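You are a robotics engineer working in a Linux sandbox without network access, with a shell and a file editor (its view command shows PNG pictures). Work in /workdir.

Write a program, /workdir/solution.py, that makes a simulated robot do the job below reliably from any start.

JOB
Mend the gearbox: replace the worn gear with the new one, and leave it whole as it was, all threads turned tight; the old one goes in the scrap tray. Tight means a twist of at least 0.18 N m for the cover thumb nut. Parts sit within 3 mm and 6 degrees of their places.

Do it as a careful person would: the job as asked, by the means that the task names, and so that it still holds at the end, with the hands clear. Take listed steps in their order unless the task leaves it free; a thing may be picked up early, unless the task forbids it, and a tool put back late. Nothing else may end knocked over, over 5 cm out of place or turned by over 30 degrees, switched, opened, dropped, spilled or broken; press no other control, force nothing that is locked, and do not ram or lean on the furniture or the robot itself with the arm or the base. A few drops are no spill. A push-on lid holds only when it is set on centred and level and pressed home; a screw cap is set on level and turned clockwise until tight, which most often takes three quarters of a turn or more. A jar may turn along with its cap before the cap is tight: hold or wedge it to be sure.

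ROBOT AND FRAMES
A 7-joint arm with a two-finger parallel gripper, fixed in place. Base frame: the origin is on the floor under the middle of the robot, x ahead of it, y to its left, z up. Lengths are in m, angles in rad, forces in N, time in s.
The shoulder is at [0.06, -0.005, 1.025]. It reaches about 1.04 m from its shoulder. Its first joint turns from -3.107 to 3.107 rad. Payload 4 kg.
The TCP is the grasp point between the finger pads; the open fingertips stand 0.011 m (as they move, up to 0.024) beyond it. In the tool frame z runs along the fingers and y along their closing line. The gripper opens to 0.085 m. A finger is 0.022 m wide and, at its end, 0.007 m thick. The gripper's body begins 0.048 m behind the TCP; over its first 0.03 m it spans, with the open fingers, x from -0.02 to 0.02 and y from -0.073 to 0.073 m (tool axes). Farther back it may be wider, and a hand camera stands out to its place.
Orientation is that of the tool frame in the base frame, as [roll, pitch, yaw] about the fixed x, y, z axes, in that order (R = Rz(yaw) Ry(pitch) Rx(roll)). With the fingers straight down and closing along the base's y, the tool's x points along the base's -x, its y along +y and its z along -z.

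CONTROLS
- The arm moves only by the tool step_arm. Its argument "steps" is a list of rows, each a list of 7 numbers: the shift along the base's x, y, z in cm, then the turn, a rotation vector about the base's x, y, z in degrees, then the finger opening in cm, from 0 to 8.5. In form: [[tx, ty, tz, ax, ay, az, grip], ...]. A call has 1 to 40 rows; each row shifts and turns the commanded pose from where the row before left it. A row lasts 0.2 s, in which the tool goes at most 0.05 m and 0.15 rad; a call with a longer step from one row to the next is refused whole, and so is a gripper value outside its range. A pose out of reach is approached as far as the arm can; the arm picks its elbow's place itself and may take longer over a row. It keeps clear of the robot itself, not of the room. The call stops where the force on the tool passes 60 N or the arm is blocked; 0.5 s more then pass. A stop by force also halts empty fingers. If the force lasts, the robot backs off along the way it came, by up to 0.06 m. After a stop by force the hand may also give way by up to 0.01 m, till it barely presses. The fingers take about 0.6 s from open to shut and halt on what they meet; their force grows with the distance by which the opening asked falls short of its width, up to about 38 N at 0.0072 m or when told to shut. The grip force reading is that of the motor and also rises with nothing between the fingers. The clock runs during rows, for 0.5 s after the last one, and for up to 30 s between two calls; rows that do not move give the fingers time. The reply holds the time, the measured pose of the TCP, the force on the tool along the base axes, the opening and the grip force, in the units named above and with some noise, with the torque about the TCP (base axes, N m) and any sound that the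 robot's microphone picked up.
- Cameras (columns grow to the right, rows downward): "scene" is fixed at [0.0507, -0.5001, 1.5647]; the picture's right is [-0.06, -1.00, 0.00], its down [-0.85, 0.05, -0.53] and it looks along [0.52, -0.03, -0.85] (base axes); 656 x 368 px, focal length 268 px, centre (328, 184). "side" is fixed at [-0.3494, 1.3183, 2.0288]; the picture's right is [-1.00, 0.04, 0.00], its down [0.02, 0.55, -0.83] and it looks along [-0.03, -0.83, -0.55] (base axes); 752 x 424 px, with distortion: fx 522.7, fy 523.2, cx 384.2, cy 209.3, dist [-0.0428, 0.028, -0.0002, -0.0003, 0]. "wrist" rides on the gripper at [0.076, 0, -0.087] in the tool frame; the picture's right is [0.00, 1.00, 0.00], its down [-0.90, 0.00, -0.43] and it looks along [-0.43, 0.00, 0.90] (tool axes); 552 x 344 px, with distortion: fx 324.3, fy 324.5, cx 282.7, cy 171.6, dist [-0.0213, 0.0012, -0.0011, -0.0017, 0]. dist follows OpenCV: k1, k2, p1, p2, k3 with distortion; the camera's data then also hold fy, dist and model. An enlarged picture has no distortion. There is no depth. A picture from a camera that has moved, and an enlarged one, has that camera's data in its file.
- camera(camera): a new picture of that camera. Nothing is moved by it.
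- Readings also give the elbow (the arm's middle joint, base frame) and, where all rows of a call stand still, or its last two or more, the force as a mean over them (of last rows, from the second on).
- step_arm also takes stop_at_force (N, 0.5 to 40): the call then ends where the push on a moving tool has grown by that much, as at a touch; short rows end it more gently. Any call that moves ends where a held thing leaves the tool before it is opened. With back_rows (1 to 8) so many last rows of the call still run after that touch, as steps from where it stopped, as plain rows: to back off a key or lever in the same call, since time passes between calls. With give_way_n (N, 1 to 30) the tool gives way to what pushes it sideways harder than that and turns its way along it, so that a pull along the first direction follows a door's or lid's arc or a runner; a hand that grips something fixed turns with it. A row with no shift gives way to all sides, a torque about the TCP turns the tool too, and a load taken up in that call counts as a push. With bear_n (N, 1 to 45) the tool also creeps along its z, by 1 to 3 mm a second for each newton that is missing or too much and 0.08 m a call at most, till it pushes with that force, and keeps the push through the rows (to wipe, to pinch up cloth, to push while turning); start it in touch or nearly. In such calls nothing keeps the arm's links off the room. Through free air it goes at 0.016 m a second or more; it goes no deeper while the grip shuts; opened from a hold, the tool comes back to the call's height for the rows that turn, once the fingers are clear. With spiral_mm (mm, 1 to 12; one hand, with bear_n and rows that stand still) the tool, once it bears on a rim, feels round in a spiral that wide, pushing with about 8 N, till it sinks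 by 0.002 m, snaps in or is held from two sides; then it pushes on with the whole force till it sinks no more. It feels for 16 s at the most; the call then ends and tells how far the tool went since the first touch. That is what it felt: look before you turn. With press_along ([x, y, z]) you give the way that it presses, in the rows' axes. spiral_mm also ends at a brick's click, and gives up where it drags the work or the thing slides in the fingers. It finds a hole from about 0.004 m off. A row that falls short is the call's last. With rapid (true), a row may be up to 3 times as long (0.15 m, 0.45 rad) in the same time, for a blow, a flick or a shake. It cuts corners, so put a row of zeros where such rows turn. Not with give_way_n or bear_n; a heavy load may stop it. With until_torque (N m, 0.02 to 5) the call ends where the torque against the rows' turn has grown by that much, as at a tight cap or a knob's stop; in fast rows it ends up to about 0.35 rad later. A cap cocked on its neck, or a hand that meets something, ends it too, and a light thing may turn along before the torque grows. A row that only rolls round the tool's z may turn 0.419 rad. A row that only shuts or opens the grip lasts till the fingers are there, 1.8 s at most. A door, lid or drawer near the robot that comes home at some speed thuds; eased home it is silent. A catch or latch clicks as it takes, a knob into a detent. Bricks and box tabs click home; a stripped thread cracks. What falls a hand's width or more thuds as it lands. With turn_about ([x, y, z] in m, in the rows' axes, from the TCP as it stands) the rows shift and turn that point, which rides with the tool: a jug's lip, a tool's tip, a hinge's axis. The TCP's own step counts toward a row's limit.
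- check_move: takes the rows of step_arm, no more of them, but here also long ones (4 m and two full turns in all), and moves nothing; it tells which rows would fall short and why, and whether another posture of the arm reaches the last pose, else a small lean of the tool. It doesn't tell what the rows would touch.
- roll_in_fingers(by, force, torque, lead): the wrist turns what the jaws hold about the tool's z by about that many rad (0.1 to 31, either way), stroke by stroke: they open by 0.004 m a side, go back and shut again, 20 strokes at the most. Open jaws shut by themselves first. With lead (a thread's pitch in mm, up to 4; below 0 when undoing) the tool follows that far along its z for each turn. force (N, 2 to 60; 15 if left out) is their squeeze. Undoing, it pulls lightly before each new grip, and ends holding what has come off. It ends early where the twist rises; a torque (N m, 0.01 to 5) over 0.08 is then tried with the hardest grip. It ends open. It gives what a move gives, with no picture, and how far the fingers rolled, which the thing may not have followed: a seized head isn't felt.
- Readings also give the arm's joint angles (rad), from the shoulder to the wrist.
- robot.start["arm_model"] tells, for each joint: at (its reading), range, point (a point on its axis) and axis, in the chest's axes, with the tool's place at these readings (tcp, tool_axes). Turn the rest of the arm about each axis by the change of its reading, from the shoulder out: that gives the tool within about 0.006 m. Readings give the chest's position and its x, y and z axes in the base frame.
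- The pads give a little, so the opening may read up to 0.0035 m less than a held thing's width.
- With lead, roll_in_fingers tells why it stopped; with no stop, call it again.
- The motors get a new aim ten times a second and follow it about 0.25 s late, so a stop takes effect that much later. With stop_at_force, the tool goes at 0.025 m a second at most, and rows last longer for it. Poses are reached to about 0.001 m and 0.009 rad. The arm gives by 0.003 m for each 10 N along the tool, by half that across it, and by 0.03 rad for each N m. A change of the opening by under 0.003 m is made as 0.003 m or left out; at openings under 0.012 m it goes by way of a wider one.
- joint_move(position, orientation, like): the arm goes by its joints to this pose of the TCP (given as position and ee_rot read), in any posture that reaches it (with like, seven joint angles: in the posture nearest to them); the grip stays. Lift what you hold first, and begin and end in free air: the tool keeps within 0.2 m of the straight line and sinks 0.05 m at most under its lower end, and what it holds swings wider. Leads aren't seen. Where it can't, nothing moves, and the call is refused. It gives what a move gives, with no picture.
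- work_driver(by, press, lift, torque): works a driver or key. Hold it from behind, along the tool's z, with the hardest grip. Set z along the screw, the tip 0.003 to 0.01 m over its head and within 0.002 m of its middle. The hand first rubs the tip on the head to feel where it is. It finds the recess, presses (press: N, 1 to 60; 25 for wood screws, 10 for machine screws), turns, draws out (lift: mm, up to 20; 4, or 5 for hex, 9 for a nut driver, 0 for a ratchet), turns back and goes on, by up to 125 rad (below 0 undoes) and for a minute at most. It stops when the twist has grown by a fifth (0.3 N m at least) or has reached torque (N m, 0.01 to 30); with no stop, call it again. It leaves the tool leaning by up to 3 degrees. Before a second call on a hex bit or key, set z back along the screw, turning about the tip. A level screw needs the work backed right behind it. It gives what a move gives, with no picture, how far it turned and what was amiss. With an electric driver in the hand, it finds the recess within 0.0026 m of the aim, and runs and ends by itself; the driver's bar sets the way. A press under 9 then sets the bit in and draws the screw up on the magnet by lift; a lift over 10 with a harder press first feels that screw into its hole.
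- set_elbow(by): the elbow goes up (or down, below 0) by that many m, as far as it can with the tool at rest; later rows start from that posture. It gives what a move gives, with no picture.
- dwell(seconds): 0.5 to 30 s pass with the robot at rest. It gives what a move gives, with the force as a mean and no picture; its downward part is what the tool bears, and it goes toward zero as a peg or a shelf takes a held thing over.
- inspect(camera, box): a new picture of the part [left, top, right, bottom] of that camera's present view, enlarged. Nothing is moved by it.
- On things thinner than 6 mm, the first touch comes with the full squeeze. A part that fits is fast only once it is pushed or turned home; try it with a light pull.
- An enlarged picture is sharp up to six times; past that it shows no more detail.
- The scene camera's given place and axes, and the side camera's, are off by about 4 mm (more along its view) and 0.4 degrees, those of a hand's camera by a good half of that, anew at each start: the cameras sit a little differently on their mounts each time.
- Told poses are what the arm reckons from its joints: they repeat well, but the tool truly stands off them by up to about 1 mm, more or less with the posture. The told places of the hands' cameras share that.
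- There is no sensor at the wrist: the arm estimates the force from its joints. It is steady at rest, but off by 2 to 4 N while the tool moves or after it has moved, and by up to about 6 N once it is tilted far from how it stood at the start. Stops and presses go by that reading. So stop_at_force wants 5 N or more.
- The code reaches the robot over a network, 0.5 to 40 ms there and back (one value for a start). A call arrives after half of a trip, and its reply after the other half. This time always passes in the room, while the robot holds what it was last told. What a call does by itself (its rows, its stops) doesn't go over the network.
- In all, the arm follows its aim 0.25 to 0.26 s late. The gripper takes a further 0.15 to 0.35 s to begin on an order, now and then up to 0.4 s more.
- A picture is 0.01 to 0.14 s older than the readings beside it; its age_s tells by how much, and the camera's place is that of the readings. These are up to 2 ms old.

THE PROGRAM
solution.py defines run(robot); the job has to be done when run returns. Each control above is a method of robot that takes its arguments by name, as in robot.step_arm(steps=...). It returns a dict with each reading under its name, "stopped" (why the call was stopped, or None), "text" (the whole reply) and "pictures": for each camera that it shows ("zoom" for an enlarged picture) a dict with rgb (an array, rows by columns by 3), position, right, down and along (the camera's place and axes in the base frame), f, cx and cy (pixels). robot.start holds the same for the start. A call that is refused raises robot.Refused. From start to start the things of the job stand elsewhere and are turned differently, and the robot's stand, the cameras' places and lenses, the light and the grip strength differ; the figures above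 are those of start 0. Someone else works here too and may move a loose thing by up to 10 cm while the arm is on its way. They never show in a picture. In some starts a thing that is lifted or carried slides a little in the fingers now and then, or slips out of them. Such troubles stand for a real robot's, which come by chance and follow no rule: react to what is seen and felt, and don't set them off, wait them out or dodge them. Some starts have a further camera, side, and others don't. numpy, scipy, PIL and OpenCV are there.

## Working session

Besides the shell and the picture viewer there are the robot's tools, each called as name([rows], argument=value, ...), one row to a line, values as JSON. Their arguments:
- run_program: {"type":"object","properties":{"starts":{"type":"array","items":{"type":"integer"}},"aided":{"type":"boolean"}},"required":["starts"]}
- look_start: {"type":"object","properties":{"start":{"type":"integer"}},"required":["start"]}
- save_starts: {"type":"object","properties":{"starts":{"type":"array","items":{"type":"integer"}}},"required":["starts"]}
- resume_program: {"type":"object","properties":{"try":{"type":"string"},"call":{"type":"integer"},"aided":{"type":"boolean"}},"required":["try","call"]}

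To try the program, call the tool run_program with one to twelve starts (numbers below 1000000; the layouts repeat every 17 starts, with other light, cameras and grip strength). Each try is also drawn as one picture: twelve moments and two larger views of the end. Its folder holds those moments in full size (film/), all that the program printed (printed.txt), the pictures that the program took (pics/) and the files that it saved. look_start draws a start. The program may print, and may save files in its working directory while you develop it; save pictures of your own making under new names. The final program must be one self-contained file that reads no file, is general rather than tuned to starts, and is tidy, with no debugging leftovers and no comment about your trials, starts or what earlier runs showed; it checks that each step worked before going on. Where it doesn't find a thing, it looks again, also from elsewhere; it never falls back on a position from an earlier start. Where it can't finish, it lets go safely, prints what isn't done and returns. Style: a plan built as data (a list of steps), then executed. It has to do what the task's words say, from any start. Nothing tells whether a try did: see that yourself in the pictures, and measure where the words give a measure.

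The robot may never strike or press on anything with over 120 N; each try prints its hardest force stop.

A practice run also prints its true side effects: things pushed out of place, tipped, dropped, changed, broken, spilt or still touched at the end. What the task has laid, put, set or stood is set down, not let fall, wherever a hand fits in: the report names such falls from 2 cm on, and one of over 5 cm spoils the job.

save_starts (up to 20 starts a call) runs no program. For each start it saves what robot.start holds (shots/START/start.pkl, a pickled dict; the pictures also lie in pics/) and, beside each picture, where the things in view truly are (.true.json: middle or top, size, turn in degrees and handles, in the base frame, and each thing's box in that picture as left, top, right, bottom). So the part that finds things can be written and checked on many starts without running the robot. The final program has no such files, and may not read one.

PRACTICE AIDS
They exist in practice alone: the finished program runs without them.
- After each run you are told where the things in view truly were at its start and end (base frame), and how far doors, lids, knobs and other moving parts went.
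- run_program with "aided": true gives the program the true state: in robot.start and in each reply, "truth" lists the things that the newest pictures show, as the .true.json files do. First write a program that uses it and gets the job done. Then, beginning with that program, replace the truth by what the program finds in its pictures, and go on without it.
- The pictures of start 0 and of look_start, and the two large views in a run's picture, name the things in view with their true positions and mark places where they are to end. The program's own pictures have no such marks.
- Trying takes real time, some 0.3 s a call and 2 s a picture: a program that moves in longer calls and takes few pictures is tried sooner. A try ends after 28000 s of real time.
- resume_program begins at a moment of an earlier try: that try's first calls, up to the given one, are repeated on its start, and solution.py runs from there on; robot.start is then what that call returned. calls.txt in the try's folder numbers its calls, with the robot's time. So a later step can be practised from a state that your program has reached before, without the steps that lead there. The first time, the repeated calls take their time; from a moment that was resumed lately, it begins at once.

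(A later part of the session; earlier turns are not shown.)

run_program(starts=[8,11,12,13,15,18,19,20,21,22,24,26], aided=true)

```text
start 8: the program ran to its end; ended at 737 s after 334 calls; force stops 0; side effects: none; picture: runs/022_start8/film.png
truly, at the start (base frame, m): ice cream churn middle [0.354, -0.441, 0.827], turned -135.0 degrees; new gear middle [0.505, -0.174, 0.764], turned -152.0 degrees; green double gear middle [0.318, -0.477, 0.877], turned -135.0 degrees; brass drive pinion middle [0.357, -0.486, 0.897], turned -135.0 degrees; clear gear cover middle [0.349, -0.441, 0.907], turned -135.0 degrees; orange spacer collar middle [0.358, -0.486, 0.907], turned -135.0 degrees; red churn crank middle [0.382, -0.462, 0.934], turned -135.0 degrees; cover thumb nut middle [0.389, -0.389, 0.909], turned -135.0 degrees; cover thumb nut middle [0.291, -0.427, 0.909], turned -135.0 degrees; black crank cap middle [0.358, -0.486, 0.933], turned -135.0 degrees; worn gear middle [0.354, -0.441, 0.874], turned -135.0 degrees; icream scrap top [0.102, -0.611, 0.752], turned -138.0 degrees
truly, at the end (base frame, m): ice cream churn middle [0.354, -0.441, 0.827], turned -135.0 degrees; new gear middle [0.354, -0.441, 0.874], turned -136.0 degrees; green double gear middle [0.318, -0.476, 0.877], turned -132.0 degrees; brass drive pinion middle [0.357, -0.486, 0.897], turned -136.0 degrees; clear gear cover middle [0.349, -0.44, 0.907], turned -135.0 degrees; orange spacer collar middle [0.357, -0.486, 0.907], turned -143.0 degrees; red churn crank middle [0.382, -0.462, 0.934], turned -136.0 degrees; cover thumb nut middle [0.389, -0.389, 0.909], turned -171.0 degrees; cover thumb nut middle [0.291, -0.427, 0.909], turned -166.0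 degrees; black crank cap middle [0.358, -0.486, 0.933], turned -126.0 degrees; worn gear middle [0.101, -0.615, 0.764], turned -164.0 degrees; icream scrap top [0.102, -0.611, 0.752], turned -138.0 degrees; churn leaflet middle [0.551, -0.639, 0.881], turned -135.0 degrees; blue spares tray middle [0.509, -0.182, 0.756], turned -152.0 degrees; scrap tray middle [0.102, -0.611, 0.756], turned -138.0 degrees
Done: look the work over
Done: pull off the cap
Done: lift off the crank
Done: lift off the collar
Done: unscrew the front thumb nut
Done: unscrew the left thumb nut
Done: lift off the cover
Done: take out the pinion
Done: take out the green gear
Done: lay the worn gear in the scrap tray
Done: fit the new gear
Done: fit the green gear
Done: fit the pinion
Done: fit the cover
Done: screw the left thumb nut tight
Done: screw the front thumb nut tight
Done: fit the collar
Done: fit the crank
Done: press on the cap
Done: true up the crank
Done: check the gearbox

start 11: the program ran to its end; ended at 1485 s after 573 calls; force stops 0; side effects: none; picture: runs/022_start11/film.png
truly, at the start (base frame, m): ice cream churn middle [0.46, -0.477, 0.827], turned -135.0 degrees; new gear middle [0.603, -0.214, 0.764], turned -122.0 degrees; green double gear middle [0.424, -0.512, 0.877], turned -135.0 degrees; brass drive pinion middle [0.464, -0.522, 0.897], turned -135.0 degrees; clear gear cover middle [0.455, -0.476, 0.907], turned -135.0 degrees; orange spacer collar middle [0.464, -0.521, 0.907], turned -135.0 degrees; red churn crank middle [0.488, -0.497, 0.934], turned -135.0 degrees; cover thumb nut middle [0.495, -0.424, 0.909], turned -135.0 degrees; cover thumb nut middle [0.397, -0.462, 0.909], turned -135.0 degrees; black crank cap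 middle [0.464, -0.521, 0.933], turned -135.0 degrees; worn gear middle [0.46, -0.477, 0.874], turned -135.0 degrees; icream scrap top [0.183, -0.645, 0.752], turned -146.0 degrees; blue spares tray middle [0.612, -0.22, 0.756], turned -122.0 degrees
truly, at the end (base frame, m): ice cream churn middle [0.458, -0.475, 0.827], turned -134.0 degrees; new gear middle [0.458, -0.475, 0.874], turned -135.0 degrees; green double gear middle [0.423, -0.511, 0.877], turned -131.0 degrees; brass drive pinion middle [0.462, -0.521, 0.897], turned -144.0 degrees; clear gear cover middle [0.453, -0.475, 0.907], turned -134.0 degrees; orange spacer collar middle [0.462, -0.52, 0.907], turned -147.0 degrees; red churn crank middle [0.491, -0.5, 0.932], turned -144.0 degrees; cover thumb nut middle [0.492, -0.423, 0.909], turned 177.0 degrees; cover thumb nut middle [0.395, -0.462, 0.909], turned -123.0 degrees; black crank cap middle [0.485, -0.571, 0.758], turned 93.0 degrees; worn gear middle [0.184, -0.646, 0.764], turned -178.0 degrees; icream scrap top [0.183, -0.645, 0.752], turned -146.0 degrees; blue spares tray middle [0.606, -0.213, 0.756], turned -121.0 degrees
Done: look the work over
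Done: pull off the cap
Done: lift off the crank
Done: lift off the collar
Done: unscrew the front thumb nut
Done: unscrew the left thumb nut
Done: lift off the cover
Done: take out the pinion
Done: take out the green gear
Done: lay the worn gear in the scrap tray
Done: fit the new gear
Done: fit the green gear
Done: fit the pinion
Done: fit the cover
Done: screw the left thumb nut tight
Done: screw the front thumb nut tight
Done: fit the collar
Done: fit the crank
cap: it does not snap on
cap: the fingers missed it
cap: it does not stay where it is seen
cap: it does not stay where it is seen
cap: the fingers missed it
cap: it does not stay where it is seen
cap: it does not stay where it is seen
cap: there is no way to take it
cap: it does not stay where it is seen
Stopped: the cap did not get there in 9 tries. Not done: press on the cap; true up the crank; check the gearbox.

start 12: the program ran to its end; ended at 784 s after 357 calls; force stops 0; side effects: icream pinion on the floor; picture: runs/022_start12/film.png
truly, at the start (base frame, m): ice cream churn middle [0.424, -0.371, 0.827], turned -135.0 degrees; new gear middle [0.583, -0.117, 0.764], turned -137.0 degrees; green double gear middle [0.389, -0.406, 0.877], turned -135.0 degrees; brass drive pinion middle [0.428, -0.416, 0.897], turned -135.0 degrees; clear gear cover middle [0.419, -0.37, 0.907], turned -135.0 degrees; orange spacer collar middle [0.429, -0.415, 0.907], turned -135.0 degrees; red churn crank middle [0.453, -0.391, 0.934], turned -135.0 degrees; cover thumb nut middle [0.46, -0.318, 0.909], turned -135.0 degrees; cover thumb nut middle [0.362, -0.356, 0.909], turned -135.0 degrees; black crank cap middle [0.429, -0.415, 0.933], turned -135.0 degrees; worn gear middle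 [0.424, -0.371, 0.874], turned -135.0 degrees; icream scrap top [0.167, -0.528, 0.752], turned -148.0 degrees
truly, at the end (base frame, m): ice cream churn middle [0.424, -0.369, 0.827], turned -134.0 degrees; new gear middle [0.424, -0.37, 0.874], turned -135.0 degrees; green double gear middle [0.389, -0.405, 0.877], turned -133.0 degrees; brass drive pinion middle [0.274, 0.008, 0.012], turned -163.0 degrees; clear gear cover middle [0.649, -0.28, 0.759], turned -134.0 degrees; orange spacer collar middle [0.259, -0.446, 0.754], turned -149.0 degrees; red churn crank middle [0.379, -0.536, 0.769], turned -150.0 degrees; cover thumb nut middle [0.229, -0.385, 0.756], turned -56.0 degrees; cover thumb nut middle [0.5, -0.206, 0.756], turned -27.0 degrees; black crank cap middle [0.305, -0.505, 0.756], turned -165.0 degrees; worn gear middle [0.166, -0.53, 0.764], turned -164.0 degrees; icream scrap top [0.167, -0.528, 0.752], turned -148.0 degrees; blue spares tray middle [0.59, -0.125, 0.756], turned -137.0 degrees
Done: look the work over
Done: pull off the cap
Done: lift off the crank
Done: lift off the collar
Done: unscrew the front thumb nut
left thumb nut: stopped in row 4: the held thing left the tool; the commanded pose is now the measured one
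Done: unscrew the left thumb nut
Done: lift off the cover
Done: take out the pinion
Done: take out the green gear
Done: lay the worn gear in the scrap tray
Done: fit the new gear
Done: fit the green gear
pinion: stopped in row 5: the held thing left the tool; the commanded pose is now the measured one
pinion: there is no way to take it
pinion: there is no way to take it
pinion: there is no way to take it
pinion: there is no way to take it
pinion: there is no way to take it
pinion: there is no way to take it
pinion: there is no way to take it
pinion: there is no way to take it
Stopped: the pinion did not get there in 9 tries. Not done: fit the pinion; fit the cover; screw the left thumb nut tight; screw the front thumb nut tight; fit the collar; fit the crank; press on the cap; true up the crank; check the gearbox.

start 13: the program ran to its end; ended at 730 s after 325 calls; force stops 0; side effects: none; picture: runs/022_start13/film.png
truly, at the start (base frame, m): ice cream churn middle [0.389, -0.477, 0.827], turned -135.0 degrees; new gear middle [0.55, -0.2, 0.764], turned -115.0 degrees; green double gear middle [0.354, -0.512, 0.877], turned -135.0 degrees; brass drive pinion middle [0.393, -0.522, 0.897], turned -135.0 degrees; clear gear cover middle [0.384, -0.476, 0.907], turned -135.0 degrees; orange spacer collar middle [0.393, -0.521, 0.907], turned -135.0 degrees; red churn crank middle [0.417, -0.497, 0.934], turned -135.0 degrees; cover thumb nut middle [0.424, -0.424, 0.909], turned -135.0 degrees; cover thumb nut middle [0.327, -0.462, 0.909], turned -135.0 degrees; black crank cap middle [0.394, -0.521, 0.933], turned -135.0 degrees; worn gear middle [0.389, -0.477, 0.874], turned -135.0 degrees; icream scrap top [0.143, -0.623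, 0.752], turned -128.0 degrees
truly, at the end (base frame, m): ice cream churn middle [0.389, -0.477, 0.827], turned -135.0 degrees; new gear middle [0.389, -0.476, 0.874], turned -137.0 degrees; green double gear middle [0.353, -0.512, 0.877], turned -134.0 degrees; brass drive pinion middle [0.392, -0.522, 0.897], turned -137.0 degrees; clear gear cover middle [0.383, -0.476, 0.907], turned -135.0 degrees; orange spacer collar middle [0.392, -0.522, 0.907], turned -136.0 degrees; red churn crank middle [0.417, -0.5, 0.935], turned -137.0 degrees; cover thumb nut middle [0.424, -0.424, 0.909], turned 81.0 degrees; cover thumb nut middle [0.326, -0.463, 0.909], turned 161.0 degrees; black crank cap middle [0.392, -0.522, 0.932], turned -135.0 degrees; worn gear middle [0.144, -0.624, 0.764], turned -166.0 degrees; icream scrap top [0.143, -0.623, 0.752], turned -128.0 degrees; churn leaflet middle [0.587, -0.674, 0.881], turned -135.0 degrees; scrap tray middle [0.143, -0.623, 0.756], turned -128.0 degrees
Done: look the work over
Done: pull off the cap
Done: lift off the crank
Done: lift off the collar
Done: unscrew the front thumb nut
Done: unscrew the left thumb nut
Done: lift off the cover
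Done: take out the pinion
Done: take out the green gear
Done: lay the worn gear in the scrap tray
Done: fit the new gear
Done: fit the green gear
Done: fit the pinion
Done: fit the cover
Done: screw the left thumb nut tight
Done: screw the front thumb nut tight
Done: fit the collar
Done: fit the crank
Done: press on the cap
Done: true up the crank
Done: check the gearbox

start 15: the program ran to its end; ended at 744 s after 321 calls; force stops 0; side effects: none; picture: runs/022_start15/film.png
truly, at the start (base frame, m): ice cream churn middle [0.424, -0.441, 0.827], turned -135.0 degrees; new gear middle [0.591, -0.178, 0.764], turned -133.0 degrees; green double gear middle [0.389, -0.477, 0.877], turned -135.0 degrees; brass drive pinion middle [0.428, -0.486, 0.897], turned -135.0 degrees; clear gear cover middle [0.419, -0.441, 0.907], turned -135.0 degrees; orange spacer collar middle [0.429, -0.486, 0.907], turned -135.0 degrees; red churn crank middle [0.453, -0.462, 0.934], turned -135.0 degrees; cover thumb nut middle [0.46, -0.389, 0.909], turned -135.0 degrees; cover thumb nut middle [0.362, -0.427, 0.909], turned -135.0 degrees; black crank cap middle [0.429, -0.486, 0.933], turned -135.0 degrees; worn gear middle [0.424, -0.441, 0.874], turned -135.0 degrees; icream scrap top [0.191, -0.575, 0.752], turned -137.0 degrees; blue spares tray middle [0.598, -0.184, 0.756], turned -133.0 degrees
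truly, at the end (base frame, m): ice cream churn middle [0.425, -0.44, 0.827], turned -135.0 degrees; new gear middle [0.425, -0.44, 0.874], turned -134.0 degrees; green double gear middle [0.39, -0.475, 0.877], turned -134.0 degrees; brass drive pinion middle [0.429, -0.485, 0.897], turned -135.0 degrees; clear gear cover middle [0.42, -0.439, 0.907], turned -135.0 degrees; orange spacer collar middle [0.429, -0.485, 0.907], turned -127.0 degrees; red churn crank middle [0.454, -0.461, 0.934], turned -135.0 degrees; cover thumb nut middle [0.46, -0.387, 0.909], turned -169.0 degrees; cover thumb nut middle [0.362, -0.426, 0.909], turned 146.0 degrees; black crank cap middle [0.43, -0.485, 0.933], turned -135.0 degrees; worn gear middle [0.189, -0.579, 0.764], turned -164.0 degrees; icream scrap top [0.191, -0.575, 0.752], turned -137.0 degrees; churn leaflet middle [0.622, -0.639, 0.881], turned -135.0 degrees; scrap tray middle [0.191, -0.575, 0.756], turned -137.0 degrees; blue spares tray middle [0.598, -0.184, 0.756], turned -133.0 degrees
Done: look the work over
Done: pull off the cap
Done: lift off the crank
Done: lift off the collar
Done: unscrew the front thumb nut
Done: unscrew the left thumb nut
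Done: lift off the cover
Done: take out the pinion
Done: take out the green gear
Done: lay the worn gear in the scrap tray
Done: fit the new gear
Done: fit the green gear
Done: fit the pinion
Done: fit the cover
Done: screw the left thumb nut tight
Done: screw the front thumb nut tight
Done: fit the collar
Done: fit the crank
Done: press on the cap
Done: true up the crank
Done: check the gearbox

start 18: the program ran to its end; ended at 736 s after 320 calls; force stops 0; side effects: none; picture: runs/022_start18/film.png
truly, at the start (base frame, m): ice cream churn middle [0.495, -0.441, 0.827], turned -135.0 degrees; new gear middle [0.651, -0.173, 0.764], turned -132.0 degrees; green double gear middle [0.46, -0.477, 0.877], turned -135.0 degrees; brass drive pinion middle [0.499, -0.486, 0.897], turned -135.0 degrees; clear gear cover middle [0.49, -0.44, 0.907], turned -135.0 degrees; orange spacer collar middle [0.499, -0.486, 0.907], turned -135.0 degrees; red churn crank middle [0.523, -0.462, 0.934], turned -135.0 degrees; cover thumb nut middle [0.53, -0.389, 0.909], turned -135.0 degrees; cover thumb nut middle [0.433, -0.427, 0.909], turned -135.0 degrees; black crank cap middle [0.5, -0.486, 0.933], turned -135.0 degrees; worn gear middle [0.495, -0.441, 0.874], turned -135.0 degrees; icream scrap top [0.269, -0.591, 0.752], turned -136.0 degrees; scrap tray middle [0.269, -0.591, 0.756], turned -136.0 degrees
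truly, at the end (base frame, m): ice cream churn middle [0.495, -0.441, 0.827], turned -135.0 degrees; new gear middle [0.495, -0.441, 0.874], turned -135.0 degrees; green double gear middle [0.46, -0.477, 0.877], turned -134.0 degrees; brass drive pinion middle [0.498, -0.487, 0.897], turned -135.0 degrees; clear gear cover middle [0.49, -0.441, 0.907], turned -135.0 degrees; orange spacer collar middle [0.498, -0.487, 0.907], turned -132.0 degrees; red churn crank middle [0.522, -0.463, 0.934], turned -135.0 degrees; cover thumb nut middle [0.53, -0.389, 0.909], turned 70.0 degrees; cover thumb nut middle [0.433, -0.427, 0.909], turned -172.0 degrees; black crank cap middle [0.499, -0.487, 0.932], turned -135.0 degrees; worn gear middle [0.267, -0.591, 0.764], turned -165.0 degrees; icream scrap top [0.269, -0.591, 0.752], turned -136.0 degrees; churn leaflet middle [0.693, -0.639, 0.881], turned -135.0 degrees; scrap tray middle [0.269, -0.591, 0.756], turned -136.0 degrees; blue spares tray middle [0.658, -0.179, 0.756], turned -132.0 degrees
Done: look the work over
Done: pull off the cap
Done: lift off the crank
Done: lift off the collar
Done: unscrew the front thumb nut
Done: unscrew the left thumb nut
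Done: lift off the cover
Done: take out the pinion
Done: take out the green gear
Done: lay the worn gear in the scrap tray
Done: fit the new gear
Done: fit the green gear
Done: fit the pinion
Done: fit the cover
Done: screw the left thumb nut tight
Done: screw the front thumb nut tight
Done: fit the collar
Done: fit the crank
Done: press on the cap
Done: true up the crank
Done: check the gearbox

start 19: the program ran to its end; ended at 943 s after 386 calls; force stops 0; side effects: none; picture: runs/022_start19/film.png
truly, at the start (base frame, m): ice cream churn middle [0.424, -0.512, 0.827], turned -135.0 degrees; new gear middle [0.556, -0.27, 0.764], turned -148.0 degrees; green double gear middle [0.389, -0.547, 0.877], turned -135.0 degrees; brass drive pinion middle [0.428, -0.557, 0.897], turned -135.0 degrees; clear gear cover middle [0.419, -0.511, 0.907], turned -135.0 degrees; orange spacer collar middle [0.429, -0.557, 0.907], turned -135.0 degrees; red churn crank middle [0.453, -0.533, 0.934], turned -135.0 degrees; cover thumb nut middle [0.46, -0.46, 0.909], turned -135.0 degrees; cover thumb nut middle [0.362, -0.498, 0.909], turned -135.0 degrees; black crank cap middle [0.429, -0.556, 0.933], turned -135.0 degrees; worn gear middle [0.424, -0.512, 0.874], turned -135.0 degrees; icream scrap top [0.131, -0.686, 0.752], turned -139.0 degrees
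truly, at the end (base frame, m): ice cream churn middle [0.424, -0.512, 0.827], turned -136.0 degrees; new gear middle [0.424, -0.513, 0.874], turned -140.0 degrees; green double gear middle [0.388, -0.548, 0.877], turned -152.0 degrees; brass drive pinion middle [0.427, -0.558, 0.897], turned -135.0 degrees; clear gear cover middle [0.42, -0.512, 0.907], turned -135.0 degrees; orange spacer collar middle [0.427, -0.558, 0.907], turned -133.0 degrees; red churn crank middle [0.452, -0.533, 0.934], turned -136.0 degrees; cover thumb nut middle [0.46, -0.461, 0.909], turned 66.0 degrees; cover thumb nut middle [0.362, -0.498, 0.909], turned -7.0 degrees; black crank cap middle [0.428, -0.557, 0.933], turned -152.0 degrees; worn gear middle [0.129, -0.688, 0.764], turned -171.0 degrees; icream scrap top [0.131, -0.686, 0.752], turned -139.0 degrees; churn leaflet middle [0.622, -0.71, 0.881], turned -135.0 degrees; blue spares tray middle [0.561, -0.278, 0.756], turned -148.0 degrees
Done: look the work over
Done: pull off the cap
Done: lift off the crank
Done: lift off the collar
Done: unscrew the front thumb nut
Done: unscrew the left thumb nut
Done: lift off the cover
Done: take out the pinion
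Done: take out the green gear
worn gear: stopped in row 6: the held thing left the tool; the commanded pose is now the measured one
Done: lay the worn gear in the scrap tray
Done: fit the new gear
Done: fit the green gear
Done: fit the pinion
Done: fit the cover
Done: screw the left thumb nut tight
front thumb nut: stopped in row 5: the held thing left the tool; the commanded pose is now the measured one
Done: screw the front thumb nut tight
Done: fit the collar
Done: fit the crank
Done: press on the cap
Done: true up the crank
Done: check the gearbox

start 20: the program ran to its end; ended at 748 s after 320 calls; force stops 0; side effects: none; picture: runs/022_start20/film.png
truly, at the start (base frame, m): ice cream churn middle [0.424, -0.512, 0.827], turned -135.0 degrees; new gear middle [0.603, -0.226, 0.764], turned -129.0 degrees; green double gear middle [0.389, -0.547, 0.877], turned -135.0 degrees; brass drive pinion middle [0.428, -0.557, 0.897], turned -135.0 degrees; clear gear cover middle [0.419, -0.511, 0.907], turned -135.0 degrees; orange spacer collar middle [0.429, -0.557, 0.907], turned -135.0 degrees; red churn crank middle [0.453, -0.533, 0.934], turned -135.0 degrees; cover thumb nut middle [0.46, -0.46, 0.909], turned -135.0 degrees; cover thumb nut middle [0.362, -0.498, 0.909], turned -135.0 degrees; black crank cap middle [0.429, -0.556, 0.933], turned -135.0 degrees; worn gear middle [0.424, -0.512, 0.874], turned -135.0 degrees; icream scrap top [0.183, -0.657, 0.752], turned -152.0 degrees; blue spares tray middle [0.611, -0.233, 0.756], turned -129.0 degrees
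truly, at the end (base frame, m): ice cream churn middle [0.424, -0.512, 0.827], turned -135.0 degrees; new gear middle [0.425, -0.512, 0.874], turned -135.0 degrees; green double gear middle [0.389, -0.547, 0.877], turned -134.0 degrees; brass drive pinion middle [0.428, -0.557, 0.897], turned -136.0 degrees; clear gear cover middle [0.419, -0.511, 0.907], turned -136.0 degrees; orange spacer collar middle [0.428, -0.557, 0.907], turned -135.0 degrees; red churn crank middle [0.453, -0.534, 0.934], turned -137.0 degrees; cover thumb nut middle [0.46, -0.46, 0.909], turned 67.0 degrees; cover thumb nut middle [0.362, -0.497, 0.909], turned -160.0 degrees; black crank cap middle [0.429, -0.557, 0.933], turned -137.0 degrees; worn gear middle [0.183, -0.657, 0.764], turned -166.0 degrees; icream scrap top [0.183, -0.657, 0.752], turned -152.0 degrees; churn leaflet middle [0.622, -0.71, 0.881], turned -135.0 degrees; scrap tray middle [0.183, -0.657, 0.756], turned -152.0 degrees
Done: look the work over
Done: pull off the cap
Done: lift off the crank
Done: lift off the collar
Done: unscrew the front thumb nut
Done: unscrew the left thumb nut
Done: lift off the cover
Done: take out the pinion
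Done: take out the green gear
Done: lay the worn gear in the scrap tray
Done: fit the new gear
Done: fit the green gear
Done: fit the pinion
Done: fit the cover
Done: screw the left thumb nut tight
Done: screw the front thumb nut tight
Done: fit the collar
Done: fit the crank
Done: press on the cap
Done: true up the crank
Done: check the gearbox

start 21: the program ran to its end; ended at 739 s after 325 calls; force stops 0; side effects: none; picture: runs/022_start21/film.png
truly, at the start (base frame, m): ice cream churn middle [0.354, -0.441, 0.827], turned -135.0 degrees; new gear middle [0.492, -0.19, 0.764], turned -132.0 degrees; green double gear middle [0.318, -0.477, 0.877], turned -135.0 degrees; brass drive pinion middle [0.357, -0.486, 0.897], turned -135.0 degrees; clear gear cover middle [0.349, -0.44, 0.907], turned -135.0 degrees; orange spacer collar middle [0.358, -0.486, 0.907], turned -135.0 degrees; red churn crank middle [0.382, -0.462, 0.934], turned -135.0 degrees; cover thumb nut middle [0.389, -0.389, 0.909], turned -135.0 degrees; cover thumb nut middle [0.291, -0.427, 0.909], turned -135.0 degrees; black crank cap middle [0.358, -0.486, 0.933], turned -135.0 degrees; worn gear middle [0.354, -0.441, 0.874], turned -135.0 degrees; icream scrap top [0.123, -0.587, 0.752], turned -134.0 degrees
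truly, at the end (base frame, m): ice cream churn middle [0.354, -0.441, 0.827], turned -135.0 degrees; new gear middle [0.354, -0.441, 0.874], turned -135.0 degrees; green double gear middle [0.318, -0.476, 0.877], turned -135.0 degrees; brass drive pinion middle [0.357, -0.487, 0.897], turned -138.0 degrees; clear gear cover middle [0.349, -0.44, 0.907], turned -136.0 degrees; orange spacer collar middle [0.357, -0.487, 0.907], turned -127.0 degrees; red churn crank middle [0.383, -0.464, 0.934], turned -138.0 degrees; cover thumb nut middle [0.39, -0.389, 0.909], turned 32.0 degrees; cover thumb nut middle [0.292, -0.426, 0.909], turned 169.0 degrees; black crank cap middle [0.358, -0.487, 0.933], turned -155.0 degrees; worn gear middle [0.123, -0.587, 0.764], turned -164.0 degrees; icream scrap top [0.123, -0.587, 0.752], turned -134.0 degrees; churn leaflet middle [0.551, -0.639, 0.881], turned -135.0 degrees; scrap tray middle [0.123, -0.587, 0.756], turned -134.0 degrees; blue spares tray middle [0.499, -0.197, 0.756], turned -132.0 degrees
Done: look the work over
Done: pull off the cap
Done: lift off the crank
Done: lift off the collar
Done: unscrew the front thumb nut
Done: unscrew the left thumb nut
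Done: lift off the cover
Done: take out the pinion
Done: take out the green gear
Done: lay the worn gear in the scrap tray
Done: fit the new gear
Done: fit the green gear
Done: fit the pinion
Done: fit the cover
Done: screw the left thumb nut tight
Done: screw the front thumb nut tight
Done: fit the collar
Done: fit the crank
Done: press on the cap
Done: true up the crank
Done: check the gearbox

start 22: the program ran to its end; ended at 1041 s after 337 calls; force stops 0; side effects: none; picture: runs/022_start22/film.png
truly, at the start (base frame, m): ice cream churn middle [0.53, -0.476, 0.827], turned -135.0 degrees; new gear middle [0.661, -0.219, 0.764], turned -133.0 degrees; green double gear middle [0.495, -0.512, 0.877], turned -135.0 degrees; brass drive pinion middle [0.534, -0.522, 0.897], turned -135.0 degrees; clear gear cover middle [0.525, -0.476, 0.907], turned -135.0 degrees; orange spacer collar middle [0.535, -0.521, 0.907], turned -135.0 degrees; red churn crank middle [0.559, -0.497, 0.934], turned -135.0 degrees; cover thumb nut middle [0.566, -0.424, 0.909], turned -135.0 degrees; cover thumb nut middle [0.468, -0.462, 0.909], turned -135.0 degrees; black crank cap middle [0.535, -0.521, 0.933], turned -135.0 degrees; worn gear middle [0.53, -0.476, 0.874], turned -135.0 degrees; icream scrap top [0.272, -0.64, 0.752], turned -139.0 degrees
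truly, at the end (base frame, m): 
Done: look the work over
Done: pull off the cap
Done: lift off the crank
Done: lift off the collar
Done: unscrew the front thumb nut
Done: unscrew the left thumb nut
Done: lift off the cover
Done: take out the pinion
Done: take out the green gear
Done: lay the worn gear in the scrap tray
Done: fit the new gear
Done: fit the green gear
Done: fit the pinion
Done: fit the cover
Done: screw the left thumb nut tight
front thumb nut: stopped in row 4: the held thing left the tool; the commanded pose is now the measured one
Stopped: the front thumb nut did not get there in 9 tries. Not done: screw the front thumb nut tight; fit the collar; fit the crank; press on the cap; true up the crank; check the gearbox.

start 24: the program ran to its end; ended at 816 s after 349 calls; force stops 0; side effects: none; picture: runs/022_start24/film.png
truly, at the start (base frame, m): ice cream churn middle [0.53, -0.406, 0.827], turned -135.0 degrees; new gear middle [0.663, -0.149, 0.764], turned -147.0 degrees; green double gear middle [0.495, -0.441, 0.877], turned -135.0 degrees; brass drive pinion middle [0.534, -0.451, 0.897], turned -135.0 degrees; clear gear cover middle [0.525, -0.405, 0.907], turned -135.0 degrees; orange spacer collar middle [0.535, -0.45, 0.907], turned -135.0 degrees; red churn crank middle [0.559, -0.427, 0.934], turned -135.0 degrees; cover thumb nut middle [0.566, -0.353, 0.909], turned -135.0 degrees; cover thumb nut middle [0.468, -0.392, 0.909], turned -135.0 degrees; black crank cap middle [0.535, -0.45, 0.933], turned -135.0 degrees; worn gear middle [0.53, -0.406, 0.874], turned -135.0 degrees; icream scrap top [0.254, -0.587, 0.752], turned -118.0 degrees
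truly, at the end (base frame, m): ice cream churn middle [0.531, -0.405, 0.827], turned -136.0 degrees; new gear middle [0.531, -0.406, 0.874], turned -136.0 degrees; green double gear middle [0.495, -0.44, 0.877], turned -135.0 degrees; brass drive pinion middle [0.533, -0.451, 0.897], turned -137.0 degrees; clear gear cover middle [0.526, -0.405, 0.907], turned -136.0 degrees; orange spacer collar middle [0.533, -0.451, 0.907], turned -125.0 degrees; red churn crank middle [0.558, -0.428, 0.934], turned -137.0 degrees; cover thumb nut middle [0.567, -0.354, 0.909], turned 44.0 degrees; cover thumb nut middle [0.469, -0.39, 0.909], turned 125.0 degrees; black crank cap middle [0.534, -0.451, 0.932], turned -136.0 degrees; worn gear middle [0.255, -0.587, 0.764], turned -165.0 degrees; icream scrap top [0.254, -0.587, 0.752], turned -118.0 degrees; churn leaflet middle [0.728, -0.604, 0.881], turned -135.0 degrees; blue spares tray middle [0.668, -0.157, 0.756], turned -147.0 degrees
Done: look the work over
Done: pull off the cap
Done: lift off the crank
Done: lift off the collar
Done: unscrew the front thumb nut
Done: unscrew the left thumb nut
Done: lift off the cover
Done: take out the pinion
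Done: take out the green gear
Done: lay the worn gear in the scrap tray
Done: fit the new gear
Done: fit the green gear
Done: fit the pinion
Done: fit the cover
Done: screw the left thumb nut tight
front thumb nut: stopped in row 11: the held thing left the tool; the commanded pose is now the measured one
Done: screw the front thumb nut tight
Done: fit the collar
Done: fit the crank
Done: press on the cap
Done: true up the crank
Done: check the gearbox

start 26: the program ran to its end; ended at 726 s after 269 calls; force stops 0; side effects: icream worn was dropped, not set down; picture: runs/022_start26/film.png
truly, at the start (base frame, m): ice cream churn middle [0.53, -0.406, 0.827], turned -135.0 degrees; new gear middle [0.675, -0.136, 0.764], turned -133.0 degrees; green double gear middle [0.495, -0.441, 0.877], turned -135.0 degrees; brass drive pinion middle [0.534, -0.451, 0.897], turned -135.0 degrees; clear gear cover middle [0.525, -0.405, 0.907], turned -135.0 degrees; orange spacer collar middle [0.535, -0.45, 0.907], turned -135.0 degrees; red churn crank middle [0.559, -0.427, 0.934], turned -135.0 degrees; cover thumb nut middle [0.566, -0.353, 0.909], turned -135.0 degrees; cover thumb nut middle [0.468, -0.392, 0.909], turned -135.0 degrees; black crank cap middle [0.535, -0.45, 0.933], turned -135.0 degrees; worn gear middle [0.53, -0.406, 0.874], turned -135.0 degrees; icream scrap top [0.24, -0.57, 0.752], turned -128.0 degrees
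truly, at the end (base frame, m): ice cream churn middle [0.53, -0.406, 0.827], turned -135.0 degrees; new gear middle [0.675, -0.136, 0.764], turned -133.0 degrees; green double gear middle [0.336, -0.661, 0.763], turned -179.0 degrees; brass drive pinion middle [0.333, -0.538, 0.767], turned -137.0 degrees; clear gear cover middle [0.456, -0.586, 0.759], turned 30.0 degrees; orange spacer collar middle [0.591, -0.226, 0.754], turned -61.0 degrees; red churn crank middle [0.366, -0.405, 0.769], turned -134.0 degrees; cover thumb nut middle [0.531, -0.211, 0.756], turned -42.0 degrees; cover thumb nut middle [0.681, -0.332, 0.756], turned 35.0 degrees; black crank cap middle [0.651, -0.271, 0.756], turned -135.0 degrees; worn gear middle [0.418, -0.472, 0.763], turned -64.0 degrees; icream scrap top [0.24, -0.57, 0.752], turned -128.0 degrees; churn leaflet middle [0.728, -0.604, 0.881], turned -135.0 degrees
Done: look the work over
Done: pull off the cap
Done: lift off the crank
Done: lift off the collar
Done: unscrew the front thumb nut
Done: unscrew the left thumb nut
Done: lift off the cover
Done: take out the pinion
Done: take out the green gear
worn gear: stopped in row 7: the held thing left the tool; the commanded pose is now the measured one
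worn gear: there is no way to take it
worn gear: there is no way to take it
worn gear: there is no way to take it
worn gear: there is no way to take it
worn gear: it does not stay where it is seen
worn gear: there is no way to take it
worn gear: there is no way to take it
worn gear: there is no way to take it
Stopped: the worn gear did not get there in 9 tries. Not done: lay the worn gear in the scrap tray; fit the new gear; fit the green gear; fit the pinion; fit the cover; screw the left thumb nut tight; screw the front thumb nut tight; fit the collar; fit the crank; press on the cap; true up the crank; check the gearbox.
```

```bash
cd /workdir; for s in 12 19 22 24 26; do echo "== $s"; grep -B7 -A1 "left the tool" runs/022_start$s/trace.txt | grep -v "TROUBLE\|^--\|back_off" | cut -c1-175 | awk '/step|lift|place_for/' | sed 's/  */ /g' | grep -B3 "left the"; done
```

```text
== 12
 90 273.2 lift 9 12
 91 274.1 step 2 {'stop_at_force': 12} [-60.6 -11.8 197.3] err [-0.8 -0.8 -0.1] F [1.2, 1.9, -1.2] T -0.11 o 24.8 q7 -51 
 91 274.1 place_for table table [ 148.3 -127.5 0. ] yaw 45.0 tilt 0.0 (0.3s)
 92 275.8 step 18 [ 0.6 -45.3 227.7] err [162.6 46.6 169.6] F [1.4, -1.0, 0.7] T 0.08 o 0.0 q7 -52 stopped in row 4: the held thing left the tool; the commanded pose i
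--
 192 456.7 lift 10
 193 457.6 step 2 {'stop_at_force': 12} [-118.7 -114.8 69. ] err [0.2 0.3 0.1] F [1.1, 0.4, -0.7] T 0.1 o 15.6 q7 69 
 193 457.6 place_for seat seat [ 30. 34.8 114. ] yaw -0.5 tilt 0.0 (0.0s)
 194 458.9 step 13 [-118.5 -115.1 199.7] err [ -4.3 210.7 -31.7] F [0.3, 1.3, -0.6] T 0.13 o 0.0 q7 76 stopped in row 5: the held thing left the tool; the commanded pose
== 19
 137 365.4 step 10 {'stop_at_force': 8} [ 1.2 -0.7 148.4] err [-0.9 -0.4 -0.2] F [-0.2, 0.3, 0.6] T 0.05 o 33.7 q7 49 
 138 366.5 step 1 [ 1.3 -0.6 148.5] err [-0.9 -0.5 -0.1] F [-0.3, 0.1, 0.8] T 0.05 o 19.0 q7 49 
 138 366.5 lift 29 12
 139 368.0 step 6 {'stop_at_force': 12} [ 0.9 -1.1 177.2] err [-0.9 0.1 -0.4] F [1.9, 0.2, -0.8] T -0.13 o 0.0 q7 49 stopped in row 6: the held thing left the tool; the
--
 261 622.6 lift 10
 262 623.5 step 2 {'stop_at_force': 12} [-148.6 -106.6 40.3] err [0.4 0.3 0. ] F [-1.3, -0.2, -1.7] T -0.11 o 25.8 q7 101 
 262 623.5 place_for seat seat [ 34. -54. 153.] yaw -135.0 tilt 0.0 (0.0s)
 263 624.9 step 12 [-148.8 -106.6 189.3] err [ 93.1 165.3 -37.6] F [-0.3, -0.4, -0.8] T -0.07 o 0.0 q7 96 stopped in row 5: the held thing left the tool; the commanded p
== 22
 238 590.9 lift 10
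 239 591.9 step 2 {'stop_at_force': 12} [-149. -127.1 40.8] err [0.2 0.1 0.6] F [-1.2, 0.2, -0.8] T -0.07 o 26.4 q7 32 
 239 591.9 place_for seat seat [ 34. -54. 153.] yaw -90.0 tilt 0.0 (0.0s)
 240 593.1 step 21 [-148.4 -127.1 162.7] err [ 77. 180.8 -64.3] F [-1.2, 0.7, 1.0] T -0.08 o 0.0 q7 27 stopped in row 4: the held thing left the tool; the commanded pos
== 24
 243 572.2 lift 10
 244 573.1 step 2 {'stop_at_force': 12} [-157.1 -97.6 40.2] err [-0.1 -0.4 0.1] F [0.4, 0.7, -3.4] T -0.22 o 26.7 q7 31 
 244 573.1 place_for seat seat [ 34. -54. 153.] yaw -105.0 tilt 0.0 (0.0s)
 245 575.9 step 21 [-96.1 -83.5 226.7] err [ 72.8 112.2 -0.2] F [-0.1, 0.8, -0.6] T 0.0 o 0.0 q7 60 stopped in row 11: the held thing left the tool; the commanded pose i
== 26
 138 353.8 lift 29 12
 139 355.5 step 6 {'stop_at_force': 12} [ 0.1 -0.6 178.4] err [-0.6 -0. 0.7] F [0.0, 1.7, -0.4] T -0.1 o 19.2 q7 -125 
 139 355.5 place_for scrap tray scrap tray [318.2 -84.7 3.9] yaw -29.5 tilt 0.0 (0.0s)
 140 357.2 step 20 [152.6 -40. 207.8] err [149.5 84.2 140.2] F [-0.8, 0.1, 0.9] T 0.12 o 0.0 q7 -125 stopped in row 7: the held thing left the tool; the commanded pose 
```

```bash
cd /workdir; awk '$1>=240' runs/022_start22/trace.txt | grep -v " step \|fit_churn" | cut -c1-200 | sed 's/  */ /g' | head -32; echo; awk '$1>=140' runs/022_start26/trace.txt | grep -v " step \|fit_churn" | cut -c1-200 | sed 's/  */ /g' | head -24
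```

```text
 240 593.1 back_off front thumb nut
 241 595.2 grasp front thumb nut seat
 241 595.2 find front thumb nut
 244 597.0 identify front thumb nut True [0.72, 0.44, 0.28, 0.29, 0.62, 0.63, 0.37, 0.62] like 0.66 [-182.9 -150.3 15.9] yaw -45.1 tilt 179.2 | est-true [-0.4 -0.1 0. ] dyaw -0.0 true tilt 180 (
 244 597.0 search front thumb nut True [] (1.0s)
 244 597.0 grip_for seat [ 9.7 -9.7 -9.9] lean [100.8 100.8 -0. ] width 26 (15.5s)
 246 619.5 see front thumb nut True [0.57] [-182.1 -150.3 15.9] yaw -45.1 tilt 179.3 | est-true [ 0.4 -0.1 0. ] dyaw -0.0 true tilt 180 (0.1s)
 248 623.3 lift 10
 249 624.2 place_for seat way station [165.2 56.2 18. ] yaw -120.4 tilt 170.0 (11.9s)
 251 642.7 see_held True [0.73] front thumb nut in hand [ 5.6 -0.1 18.5] lean [100.7 100.7 -0. ] | est-true [ 0.7 -0.1 -0.9] dyaw -0.3 true tilt 169 (0.1s)
 253 646.2 lower 5 height -1.2 (0.0s)
 253 646.2 release front thumb nut
 255 648.7 see front thumb nut True [0.71] [165.4 54.8 15.9] yaw -120.0 tilt 180.0 | est-true [-0.2 0.5 0. ] dyaw 0.1 true tilt 180 (0.1s)
 255 648.7 grasp front thumb nut seat
 255 648.7 grip_for seat [ 6.9 -11.9 -9.9] lean [123.4 71.2 -0. ] width 26 (16.0s)
 257 669.0 see front thumb nut True [0.68] [165.7 54.8 15.9] yaw -120.0 tilt 179.9 | est-true [0. 0.5 0.1] dyaw 0.1 true tilt 180 (0.1s)
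 259 672.6 lift 10
 260 674.3 place_for seat way station [164.9 56.1 18. ] yaw -120.4 tilt 170.0 (16.7s)
 262 695.3 see_held True [0.71] front thumb nut in hand [ 5.1 -0. 16. ] lean [123.4 71.2 -0. ] | est-true [0. 0.3 0.2] dyaw -0.3 true tilt 170 (0.1s)
 264 699.1 lower 5 height -0.4 (0.0s)
 264 699.1 release front thumb nut
 266 700.8 see front thumb nut True [0.69] [166.8 54.4 15.8] yaw -120.0 tilt 180.0 | est-true [-0.3 0.1 -0. ] dyaw 0.1 true tilt 180 (0.1s)
 266 700.8 grasp front thumb nut seat
 266 700.8 grip_for seat [ 6.9 -11.9 -9.9] lean [123.4 71.2 -0. ] width 26 (14.8s)
 268 719.9 see front thumb nut False [0.04] [166.8 54.4 15.8] yaw -120.0 tilt 180.0 | est-true [ -9.6 -61.4 -0. ] dyaw 0.1 true tilt 180 (0.1s)
 270 719.9 identify front thumb nut True [0.22, 0.28, 0.27, 0.26, 0.57, 0.61, 0.34, 0.66] like 0.91 [176.2 116.1 15.9] yaw -45.1 tilt 179.7 | est-true [-0.1 0.2 0. ] dyaw -0.0 true tilt 180 (0.3
 270 719.9 search front thumb nut True [] (1.2s)
 270 719.9 grip_for seat [11.9 6.9 -9.9] lean [-71.3 123.4 0. ] width 26 (16.5s)
 272 742.2 see front thumb nut True [0.67] [176.2 116.1 15.9] yaw -45.1 tilt 179.7 | est-true [-0.1 0.3 0.1] dyaw -0.0 true tilt 180 (0.1s)
 274 746.2 lift 10
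 275 747.2 place_for seat way station [164.9 56.1 18. ] yaw -29.6 tilt 170.0 (13.2s)
 277 765.0 see_held True [0.71] front thumb nut in hand [ 4.5 -0. 16.5] lean [-71.2 123.4 0. ] | est-true [-0.7 0.1 0.1] dyaw 0.5 true tilt 170 (0.1s)

 140 357.2 back_off worn gear
 141 359.1 grasp worn gear scrap tray
 141 359.1 find worn gear
 144 363.1 identify worn gear False [0.21, 0.13, 0.09, 0.21, 0.22, 0.28, 0.15, 0.16] like 0.49 [ 96.6 -10.6 1. ] yaw 139.9 tilt 0.1 | est-true [-30. 21.9 -1.4] dyaw 4.1 true tilt 150 (1.4s)
 145 363.1 identify worn gear True [0.2, 0.23, 0.51, 0.14, 0.12] like 0.37 [192.7 -51. 38. ] yaw -100.0 tilt 92.3 | est-true [67.9 -6.7 23.1] dyaw -4.3 true tilt 150 (1.3s)
 145 363.1 search worn gear True [] (3.9s)
 145 363.1 grip_for scrap tray [-9. 0. 2.8] lean [ -0.1 -97.5 0. ] width 73 (0.2s)
 147 371.3 see worn gear False [0.27] [192.7 -51. 38. ] yaw -100.0 tilt 92.3 | est-true [67.9 -6.7 23.1] dyaw -4.3 true tilt 150 (0.2s)
 149 371.3 identify worn gear True [0.42, 0.31, 0.45, 0.78, 0.14, 0.78, 0.13, 0.13] like 0.72 [159.7 21.8 36.3] yaw -94.8 tilt 86.6 | est-true [30.1 42.6 22.6] dyaw 0.9 true tilt 150 (1.0s)
 149 371.3 search worn gear True [] (13.0s)
 149 371.3 grasp TROUBLE there is no way to take it
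 149 371.3 back_off worn gear
 150 386.5 grasp worn gear scrap tray
 150 386.5 find worn gear
 153 388.4 identify worn gear False [0.37, 0.33, 0.27, 0.4, 0.23, 0.43, 0.17, 0.2] like 0.16 [257.3 -81.7 38.3] yaw 2.6 tilt 90.3 | est-true [118.8 -51.2 23.9] dyaw -4.5 true tilt 150 (1.2s)
 154 388.4 identify worn gear False [0.32, 0.18, 0.41, 0.16, 0.15] like 0.22 [ 262.1 -115.6 38.4] yaw 10.3 tilt 90.4 | est-true [123.9 -86.4 23.9] dyaw 3.2 true tilt 150 (1.0s)
 154 388.4 search worn gear False [] (9.7s)
 157 399.7 identify worn gear True [0.26, 0.14, 0.17, 0.22, 0.22, 0.21, 0.75, 0.23] like 0.96 [127. -38.5 25.8] yaw -93.9 tilt 150.0 | est-true [-0.5 -0.6 1. ] dyaw 1.9 true tilt 150 (0.9s)
 157 399.7 search worn gear True [] (1.9s)
 157 399.7 grasp TROUBLE there is no way to take it
 157 399.7 back_off worn gear
 158 403.8 grasp worn gear scrap tray
 158 403.8 find worn gear
 161 405.4 identify worn gear False [0.29, 0.11, 0.1, 0.21, 0.19, 0.34, 0.27, 0.22] like 0.46 [220.8 -63.4 1. ] yaw 136.5 tilt 0.2 | est-true [ 94. -31.5 -1.4] dyaw 0.8 true tilt 150 (1.0s)
```

```bash
cd /workdir; n=$(grep -n "bring crank seat" runs/022_start11/trace.txt | cut -d: -f1); tail -n +$n runs/022_start11/trace.txt | cut -c1-190 | sed 's/  */ /g' | head -75 | grep -v "fit_churn"
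```

```text
 281 674.9 bring crank seat
 281 674.9 grasp crank seat
 281 674.9 grip_for seat [ 0. 0. 25.3] lean [ 0. -0. 0.] width 22 (0.1s)
 282 680.5 step 18 [204.2 36.6 70.9] err [-0.7 -0.3 0.8] F [-0.4, 0.7, 1.0] T 0.17 o 36.1 q7 -69 
 283 680.5 see crank True [0.86] [203.3 37.5 -0.3] yaw -14.5 tilt 0.5 | est-true [ 0.5 -0.2 0.2] dyaw 0.0 true tilt 1 (0.2s)
 284 683.2 step 10 {'stop_at_force': 8} [203.8 37.6 25.4] err [-0.4 -0.3 0.4] F [0.1, 2.5, 0.6] T 0.07 o 36.1 q7 -67 
 285 684.3 step 1 [203.9 37.7 25.6] err [-0.4 -0.4 0.6] F [0.3, 2.4, 0.6] T 0.06 o 22.1 q7 -67 
 285 684.3 lift 10
 286 685.2 step 2 {'stop_at_force': 12} [204.4 37.3 35.6] err [-1.1 -0.5 0.6] F [-0.7, 1.6, 0.1] T -0.04 o 22.1 q7 -67 
 286 685.2 place_for seat seat [ 30.6 33.9 165.6] yaw -2.8 tilt 0.0 (0.0s)
 287 688.1 step 12 [ 31.7 34.2 223.8] err [-0.2 -0.7 0.8] F [-0.6, 0.6, -1.2] T 0.04 o 22.1 q7 -69 
 289 688.1 see_held True [0.83] crank in hand [-0.4 -0. 25.8] lean [-0. 0.3 0. ] | est-true [0.6 0.1 0.6] dyaw 0.0 true tilt 0 (0.2s)
 289 688.1 insert crank
 290 689.4 step 2 {'stop_at_force': 10} [ 31.5 33.6 218.6] err [-0.5 -0.1 0.6] F [-0.4, -0.4, -0.3] T -0.06 o 22.1 q7 -69 
 291 690.3 step 2 {'stop_at_force': 10} [ 31.9 34.9 212.2] err [ 0.1 -1.3 -0.2] F [-0.1, -0.7, -0.5] T 0.05 o 22.1 q7 -69 
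 292 692.2 step 14 {'stop_at_force': 5} [ 31.2 33.5 208.4] err [-0.4 0.2 21. ] F [-0.7, -0.4, -0.2] T -0.03 o 22.1 q7 -68 stopped in row 7: the force on the tool changed by as much as 
 292 692.2 lower 21 height 17.0 (0.0s)
 293 705.1 step 2 {'bear_n': 8, 'spiral_mm': 3, 'press_along': [0, 0, -1]} [ 29.3 36.1 191.8] err [ 3.2 -0.6 -16.6] F [-1.1, 0.1, 0.3] T 0.09 o 22.1 q7 -69 stopped in row 2: it sank a
 293 705.1 turn_home crank
 294 706.0 step 2 [ 29.4 36.5 191.8] err [ 0.2 -0.4 -0.5] F [-1.6, 1.9, 0.3] T 0.02 o 22.1 q7 -67 
 294 706.0 release crank
 295 707.5 step 4 [ 28.9 36.1 237.2] err [ 0.3 0.2 -0.1] F [-0.1, 1.0, -0.9] T -0.04 o 30.5 q7 -70 
 297 707.5 see crank True [0.83, 0.84] [ 28.8 35.8 165.8] yaw -0.4 tilt 5.7 | est-true [-0. 0.3 -1. ] dyaw -0.1 true tilt 6 (0.3s)
 297 707.5 bring cap seat
 297 707.5 grasp cap seat
 297 707.5 grip_for seat [ 0. 0. 26.9] lean [ 0. -0. 0.] width 21 (0.5s)
 298 713.5 step 22 [181.1 -26.3 71.5] err [ 0.8 0.2 -0.5] F [-0.4, 1.6, 0.6] T 0.1 o 35.3 q7 16 
 299 713.5 see cap False [0.03] [181.8 -26.7 0.1] yaw -14.2 tilt 0.1 | est-true [ 70.5 -47.4 0.3] dyaw 0.1 true tilt 0 (0.1s)
 301 713.5 identify cap True [0.3, 0.33, 0.37, 0.29, 0.85, 0.87, 0.47, 0.63] like 0.89 [111.8 21. 0. ] yaw 135.7 tilt 0.0 | est-true [0.5 0.3 0.2] dyaw 0.0 true tilt 0 (0.4s)
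 301 713.5 search cap True [] (1.3s)
 301 713.5 grip_for seat [-3.7 -3.7 28.7] lean [ 10.6 -10.6 0. ] width 21 (0.4s)
 302 721.0 step 26 [116.3 21.1 72.6] err [ 0.6 0.5 -1.1] F [0.0, 2.7, -1.5] T -0.19 o 35.3 q7 -51 
 303 721.0 see cap True [0.89] [111.6 20.5 -0.1] yaw 135.7 tilt 0.0 | est-true [ 0.4 -0.2 0.1] dyaw 0.0 true tilt 0 (0.1s)
 304 723.8 step 11 {'stop_at_force': 8} [116.6 20.8 27.9] err [ 0.5 -0. -0.7] F [-0.7, 1.5, 0.0] T 0.18 o 35.3 q7 -49 
 305 724.9 step 1 [116.4 20.6 28.9] err [0.5 0.3 0.3] F [-0.8, 1.6, -0.1] T 0.13 o 20.4 q7 -49 
 305 724.9 lift 10
 306 726.6 step 2 {'stop_at_force': 12} [116.3 20.8 37.2] err [ 0.7 0.2 -1.4] F [-0.8, 0.6, 0.5] T -0.22 o 20.4 q7 -50 
 306 726.6 place_for seat seat [ 30.6 33.9 176.5] yaw 0.0 tilt 0.0 (0.0s)
 307 734.7 step 38 [ 26.3 31. 247.8] err [ 0.9 0.4 -0.9] F [-0.3, 1.7, -2.0] T 0.0 o 20.4 q7 147 
 309 734.7 see_held True [0.84] cap in hand [ 2.9 -0. 29.5] lean [ 10.6 -10.6 0. ] | est-true [-0. -0.1 -0.3] dyaw 0.3 true tilt 0 (0.1s)
 309 734.7 insert cap
 310 736.1 step 2 {'stop_at_force': 10} [ 26.2 30.9 242.9] err [ 1. 0.4 -0.8] F [-0.2, 1.6, -1.8] T 0.05 o 20.4 q7 147 
 311 737.8 step 6 {'stop_at_force': 10} [ 25.8 30.8 214.9] err [ 1.2 0.7 -0.9] F [-0.4, 1.9, -1.5] T -0.04 o 20.4 q7 146 
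 312 739.5 step 8 {'stop_at_force': 5} [ 28.3 30.8 212.2] err [-0.6 -1. 10.4] F [0.0, 1.5, -1.5] T 0.0 o 20.4 q7 147 stopped in row 6: the force on the tool changed by as much as was a
 312 739.5 lower 10 height 6.4 (0.0s)
 313 744.1 step 2 {'bear_n': 8, 'spiral_mm': 3, 'press_along': [0, 0, -1]} [ 25.1 32.2 205.1] err [ 3.3 1.2 -7.1] F [-0.7, 0.9, -0.4] T -0.05 o 20.4 q7 146 stopped in row 2: it sank an
 313 744.1 press_cap
 314 746.2 step 8 {'bear_n': 26} [ 28. 35.2 202.4] err [ 0. -4.2 -2.7] F [-5.5, 9.5, 21.9] T 0.07 o 20.4 q7 146 
 315 747.1 step 2 [ 27.9 35.3 202.5] err [ 0.2 2. -0.9] F [-3.7, 9.0, 13.4] T -0.08 o 20.4 q7 146 
 316 749.2 step 8 {'bear_n': 34} [ 28.9 36. 202.2] err [-0. 0.8 -1.2] F [-7.7, 18.2, 30.3] T -0.05 o 20.7 q7 146 
 317 750.3 step 3 [ 28.9 35.8 202.2] err [-0. 3. -0.4] F [-5.3, 14.9, 18.3] T -0.05 o 20.7 q7 146 
 318 752.4 step 8 {'bear_n': 45} [ 31.6 40.2 202.8] err [ 1.1 -2.1 0.2] F [-9.3, 20.2, 41.2] T -0.02 o 20.7 q7 146 
 319 753.5 step 3 [ 30.9 39.3 202.6] err [-0.1 4.9 -0.7] F [-7.3, 18.0, 25.5] T -0.01 o 20.7 q7 146 
 319 753.5 press_cap TROUBLE it does not snap on
 319 753.5 back_off cap
 319 753.5 lift 32
 320 755.6 step 7 {'stop_at_force': 12} [ 30.6 38. 207.4] err [ -0.8 6. -27.9] F [-1.7, 1.3, 1.5] T 0.13 o 20.7 q7 145 stopped in row 7: the force on the tool changed by as much as 
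 320 755.6 lift TROUBLE it does not come free
 321 757.7 step 6 [ 31.3 37.5 251.5] err [-0.9 -0.1 -0.9] F [-0.5, 1.4, -1.5] T -0.01 o 29.1 q7 145 
 321 757.7 grasp cap seat
 321 757.7 find cap
 322 762.4 step 21 [ 33.5 40.9 297.6] err [ 0.3 0.6 -2.4] F [0.9, 0.8, -0.8] T 0.03 o 29.1 q7 20 
 323 763.1 step 1 [ 35.4 40.6 300.3] err [-1.2 -0.5 0.3] F [0.5, 1.6, -1.3] T -0.15 o 29.1 q7 20 
 325 763.1 identify cap False [0.61, 0.56, 0.66, 0.62, 0.37, 0.3, 0.36, 0.31] like 0.94 [322. -19.1 0.9] yaw 135.2 tilt 0.1 | est-true [ 274.6 -106.2 -0.9] dyaw -0.0 true tilt 90 (0.
 326 763.1 identify cap False [0.32, 0.35, 0.44, 0.34] like 0.9 [334.8 -21.2 1. ] yaw 135.2 tilt 0.1 | est-true [ 287.5 -108.3 -0.9] dyaw 0.0 true tilt 90 (0.5s)
 327 763.1 identify cap False [0.58, 0.69, 0.81, 0.47, 0.41, 0.45, 0.5, 0.32] like 0.94 [305.7 -20.8 11.5] yaw -105.0 tilt 90.2 | est-true [260.5 -99.9 1.3] dyaw -0.1 true tilt 90 (0.6
 328 763.1 identify cap False [0.35, 0.3, 0.38, 0.31] like 0.94 [316. -27. 11.4] yaw 75.2 tilt 89.9 | est-true [ 270.7 -106.1 1.3] dyaw -0.2 true tilt 90 (0.6s)
 328 763.1 search cap False [] (3.9s)
 329 768.6 step 3 [ -4. -30.1 300.2] err [-0.5 -0.5 0.2] F [0.3, 1.1, -0.3] T -0.03 o 29.1 q7 23 
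 331 768.6 identify cap False [0.74, 0.7, 0.6, 0.62, 0.28, 0.34, 0.35, 0.28] like 0.44 [298.4 -28. 0.9] yaw 134.7 tilt 0.0 | est-true [ 249.8 -114.5 -0.9] dyaw 0.0 true tilt 90 (0.4s
```

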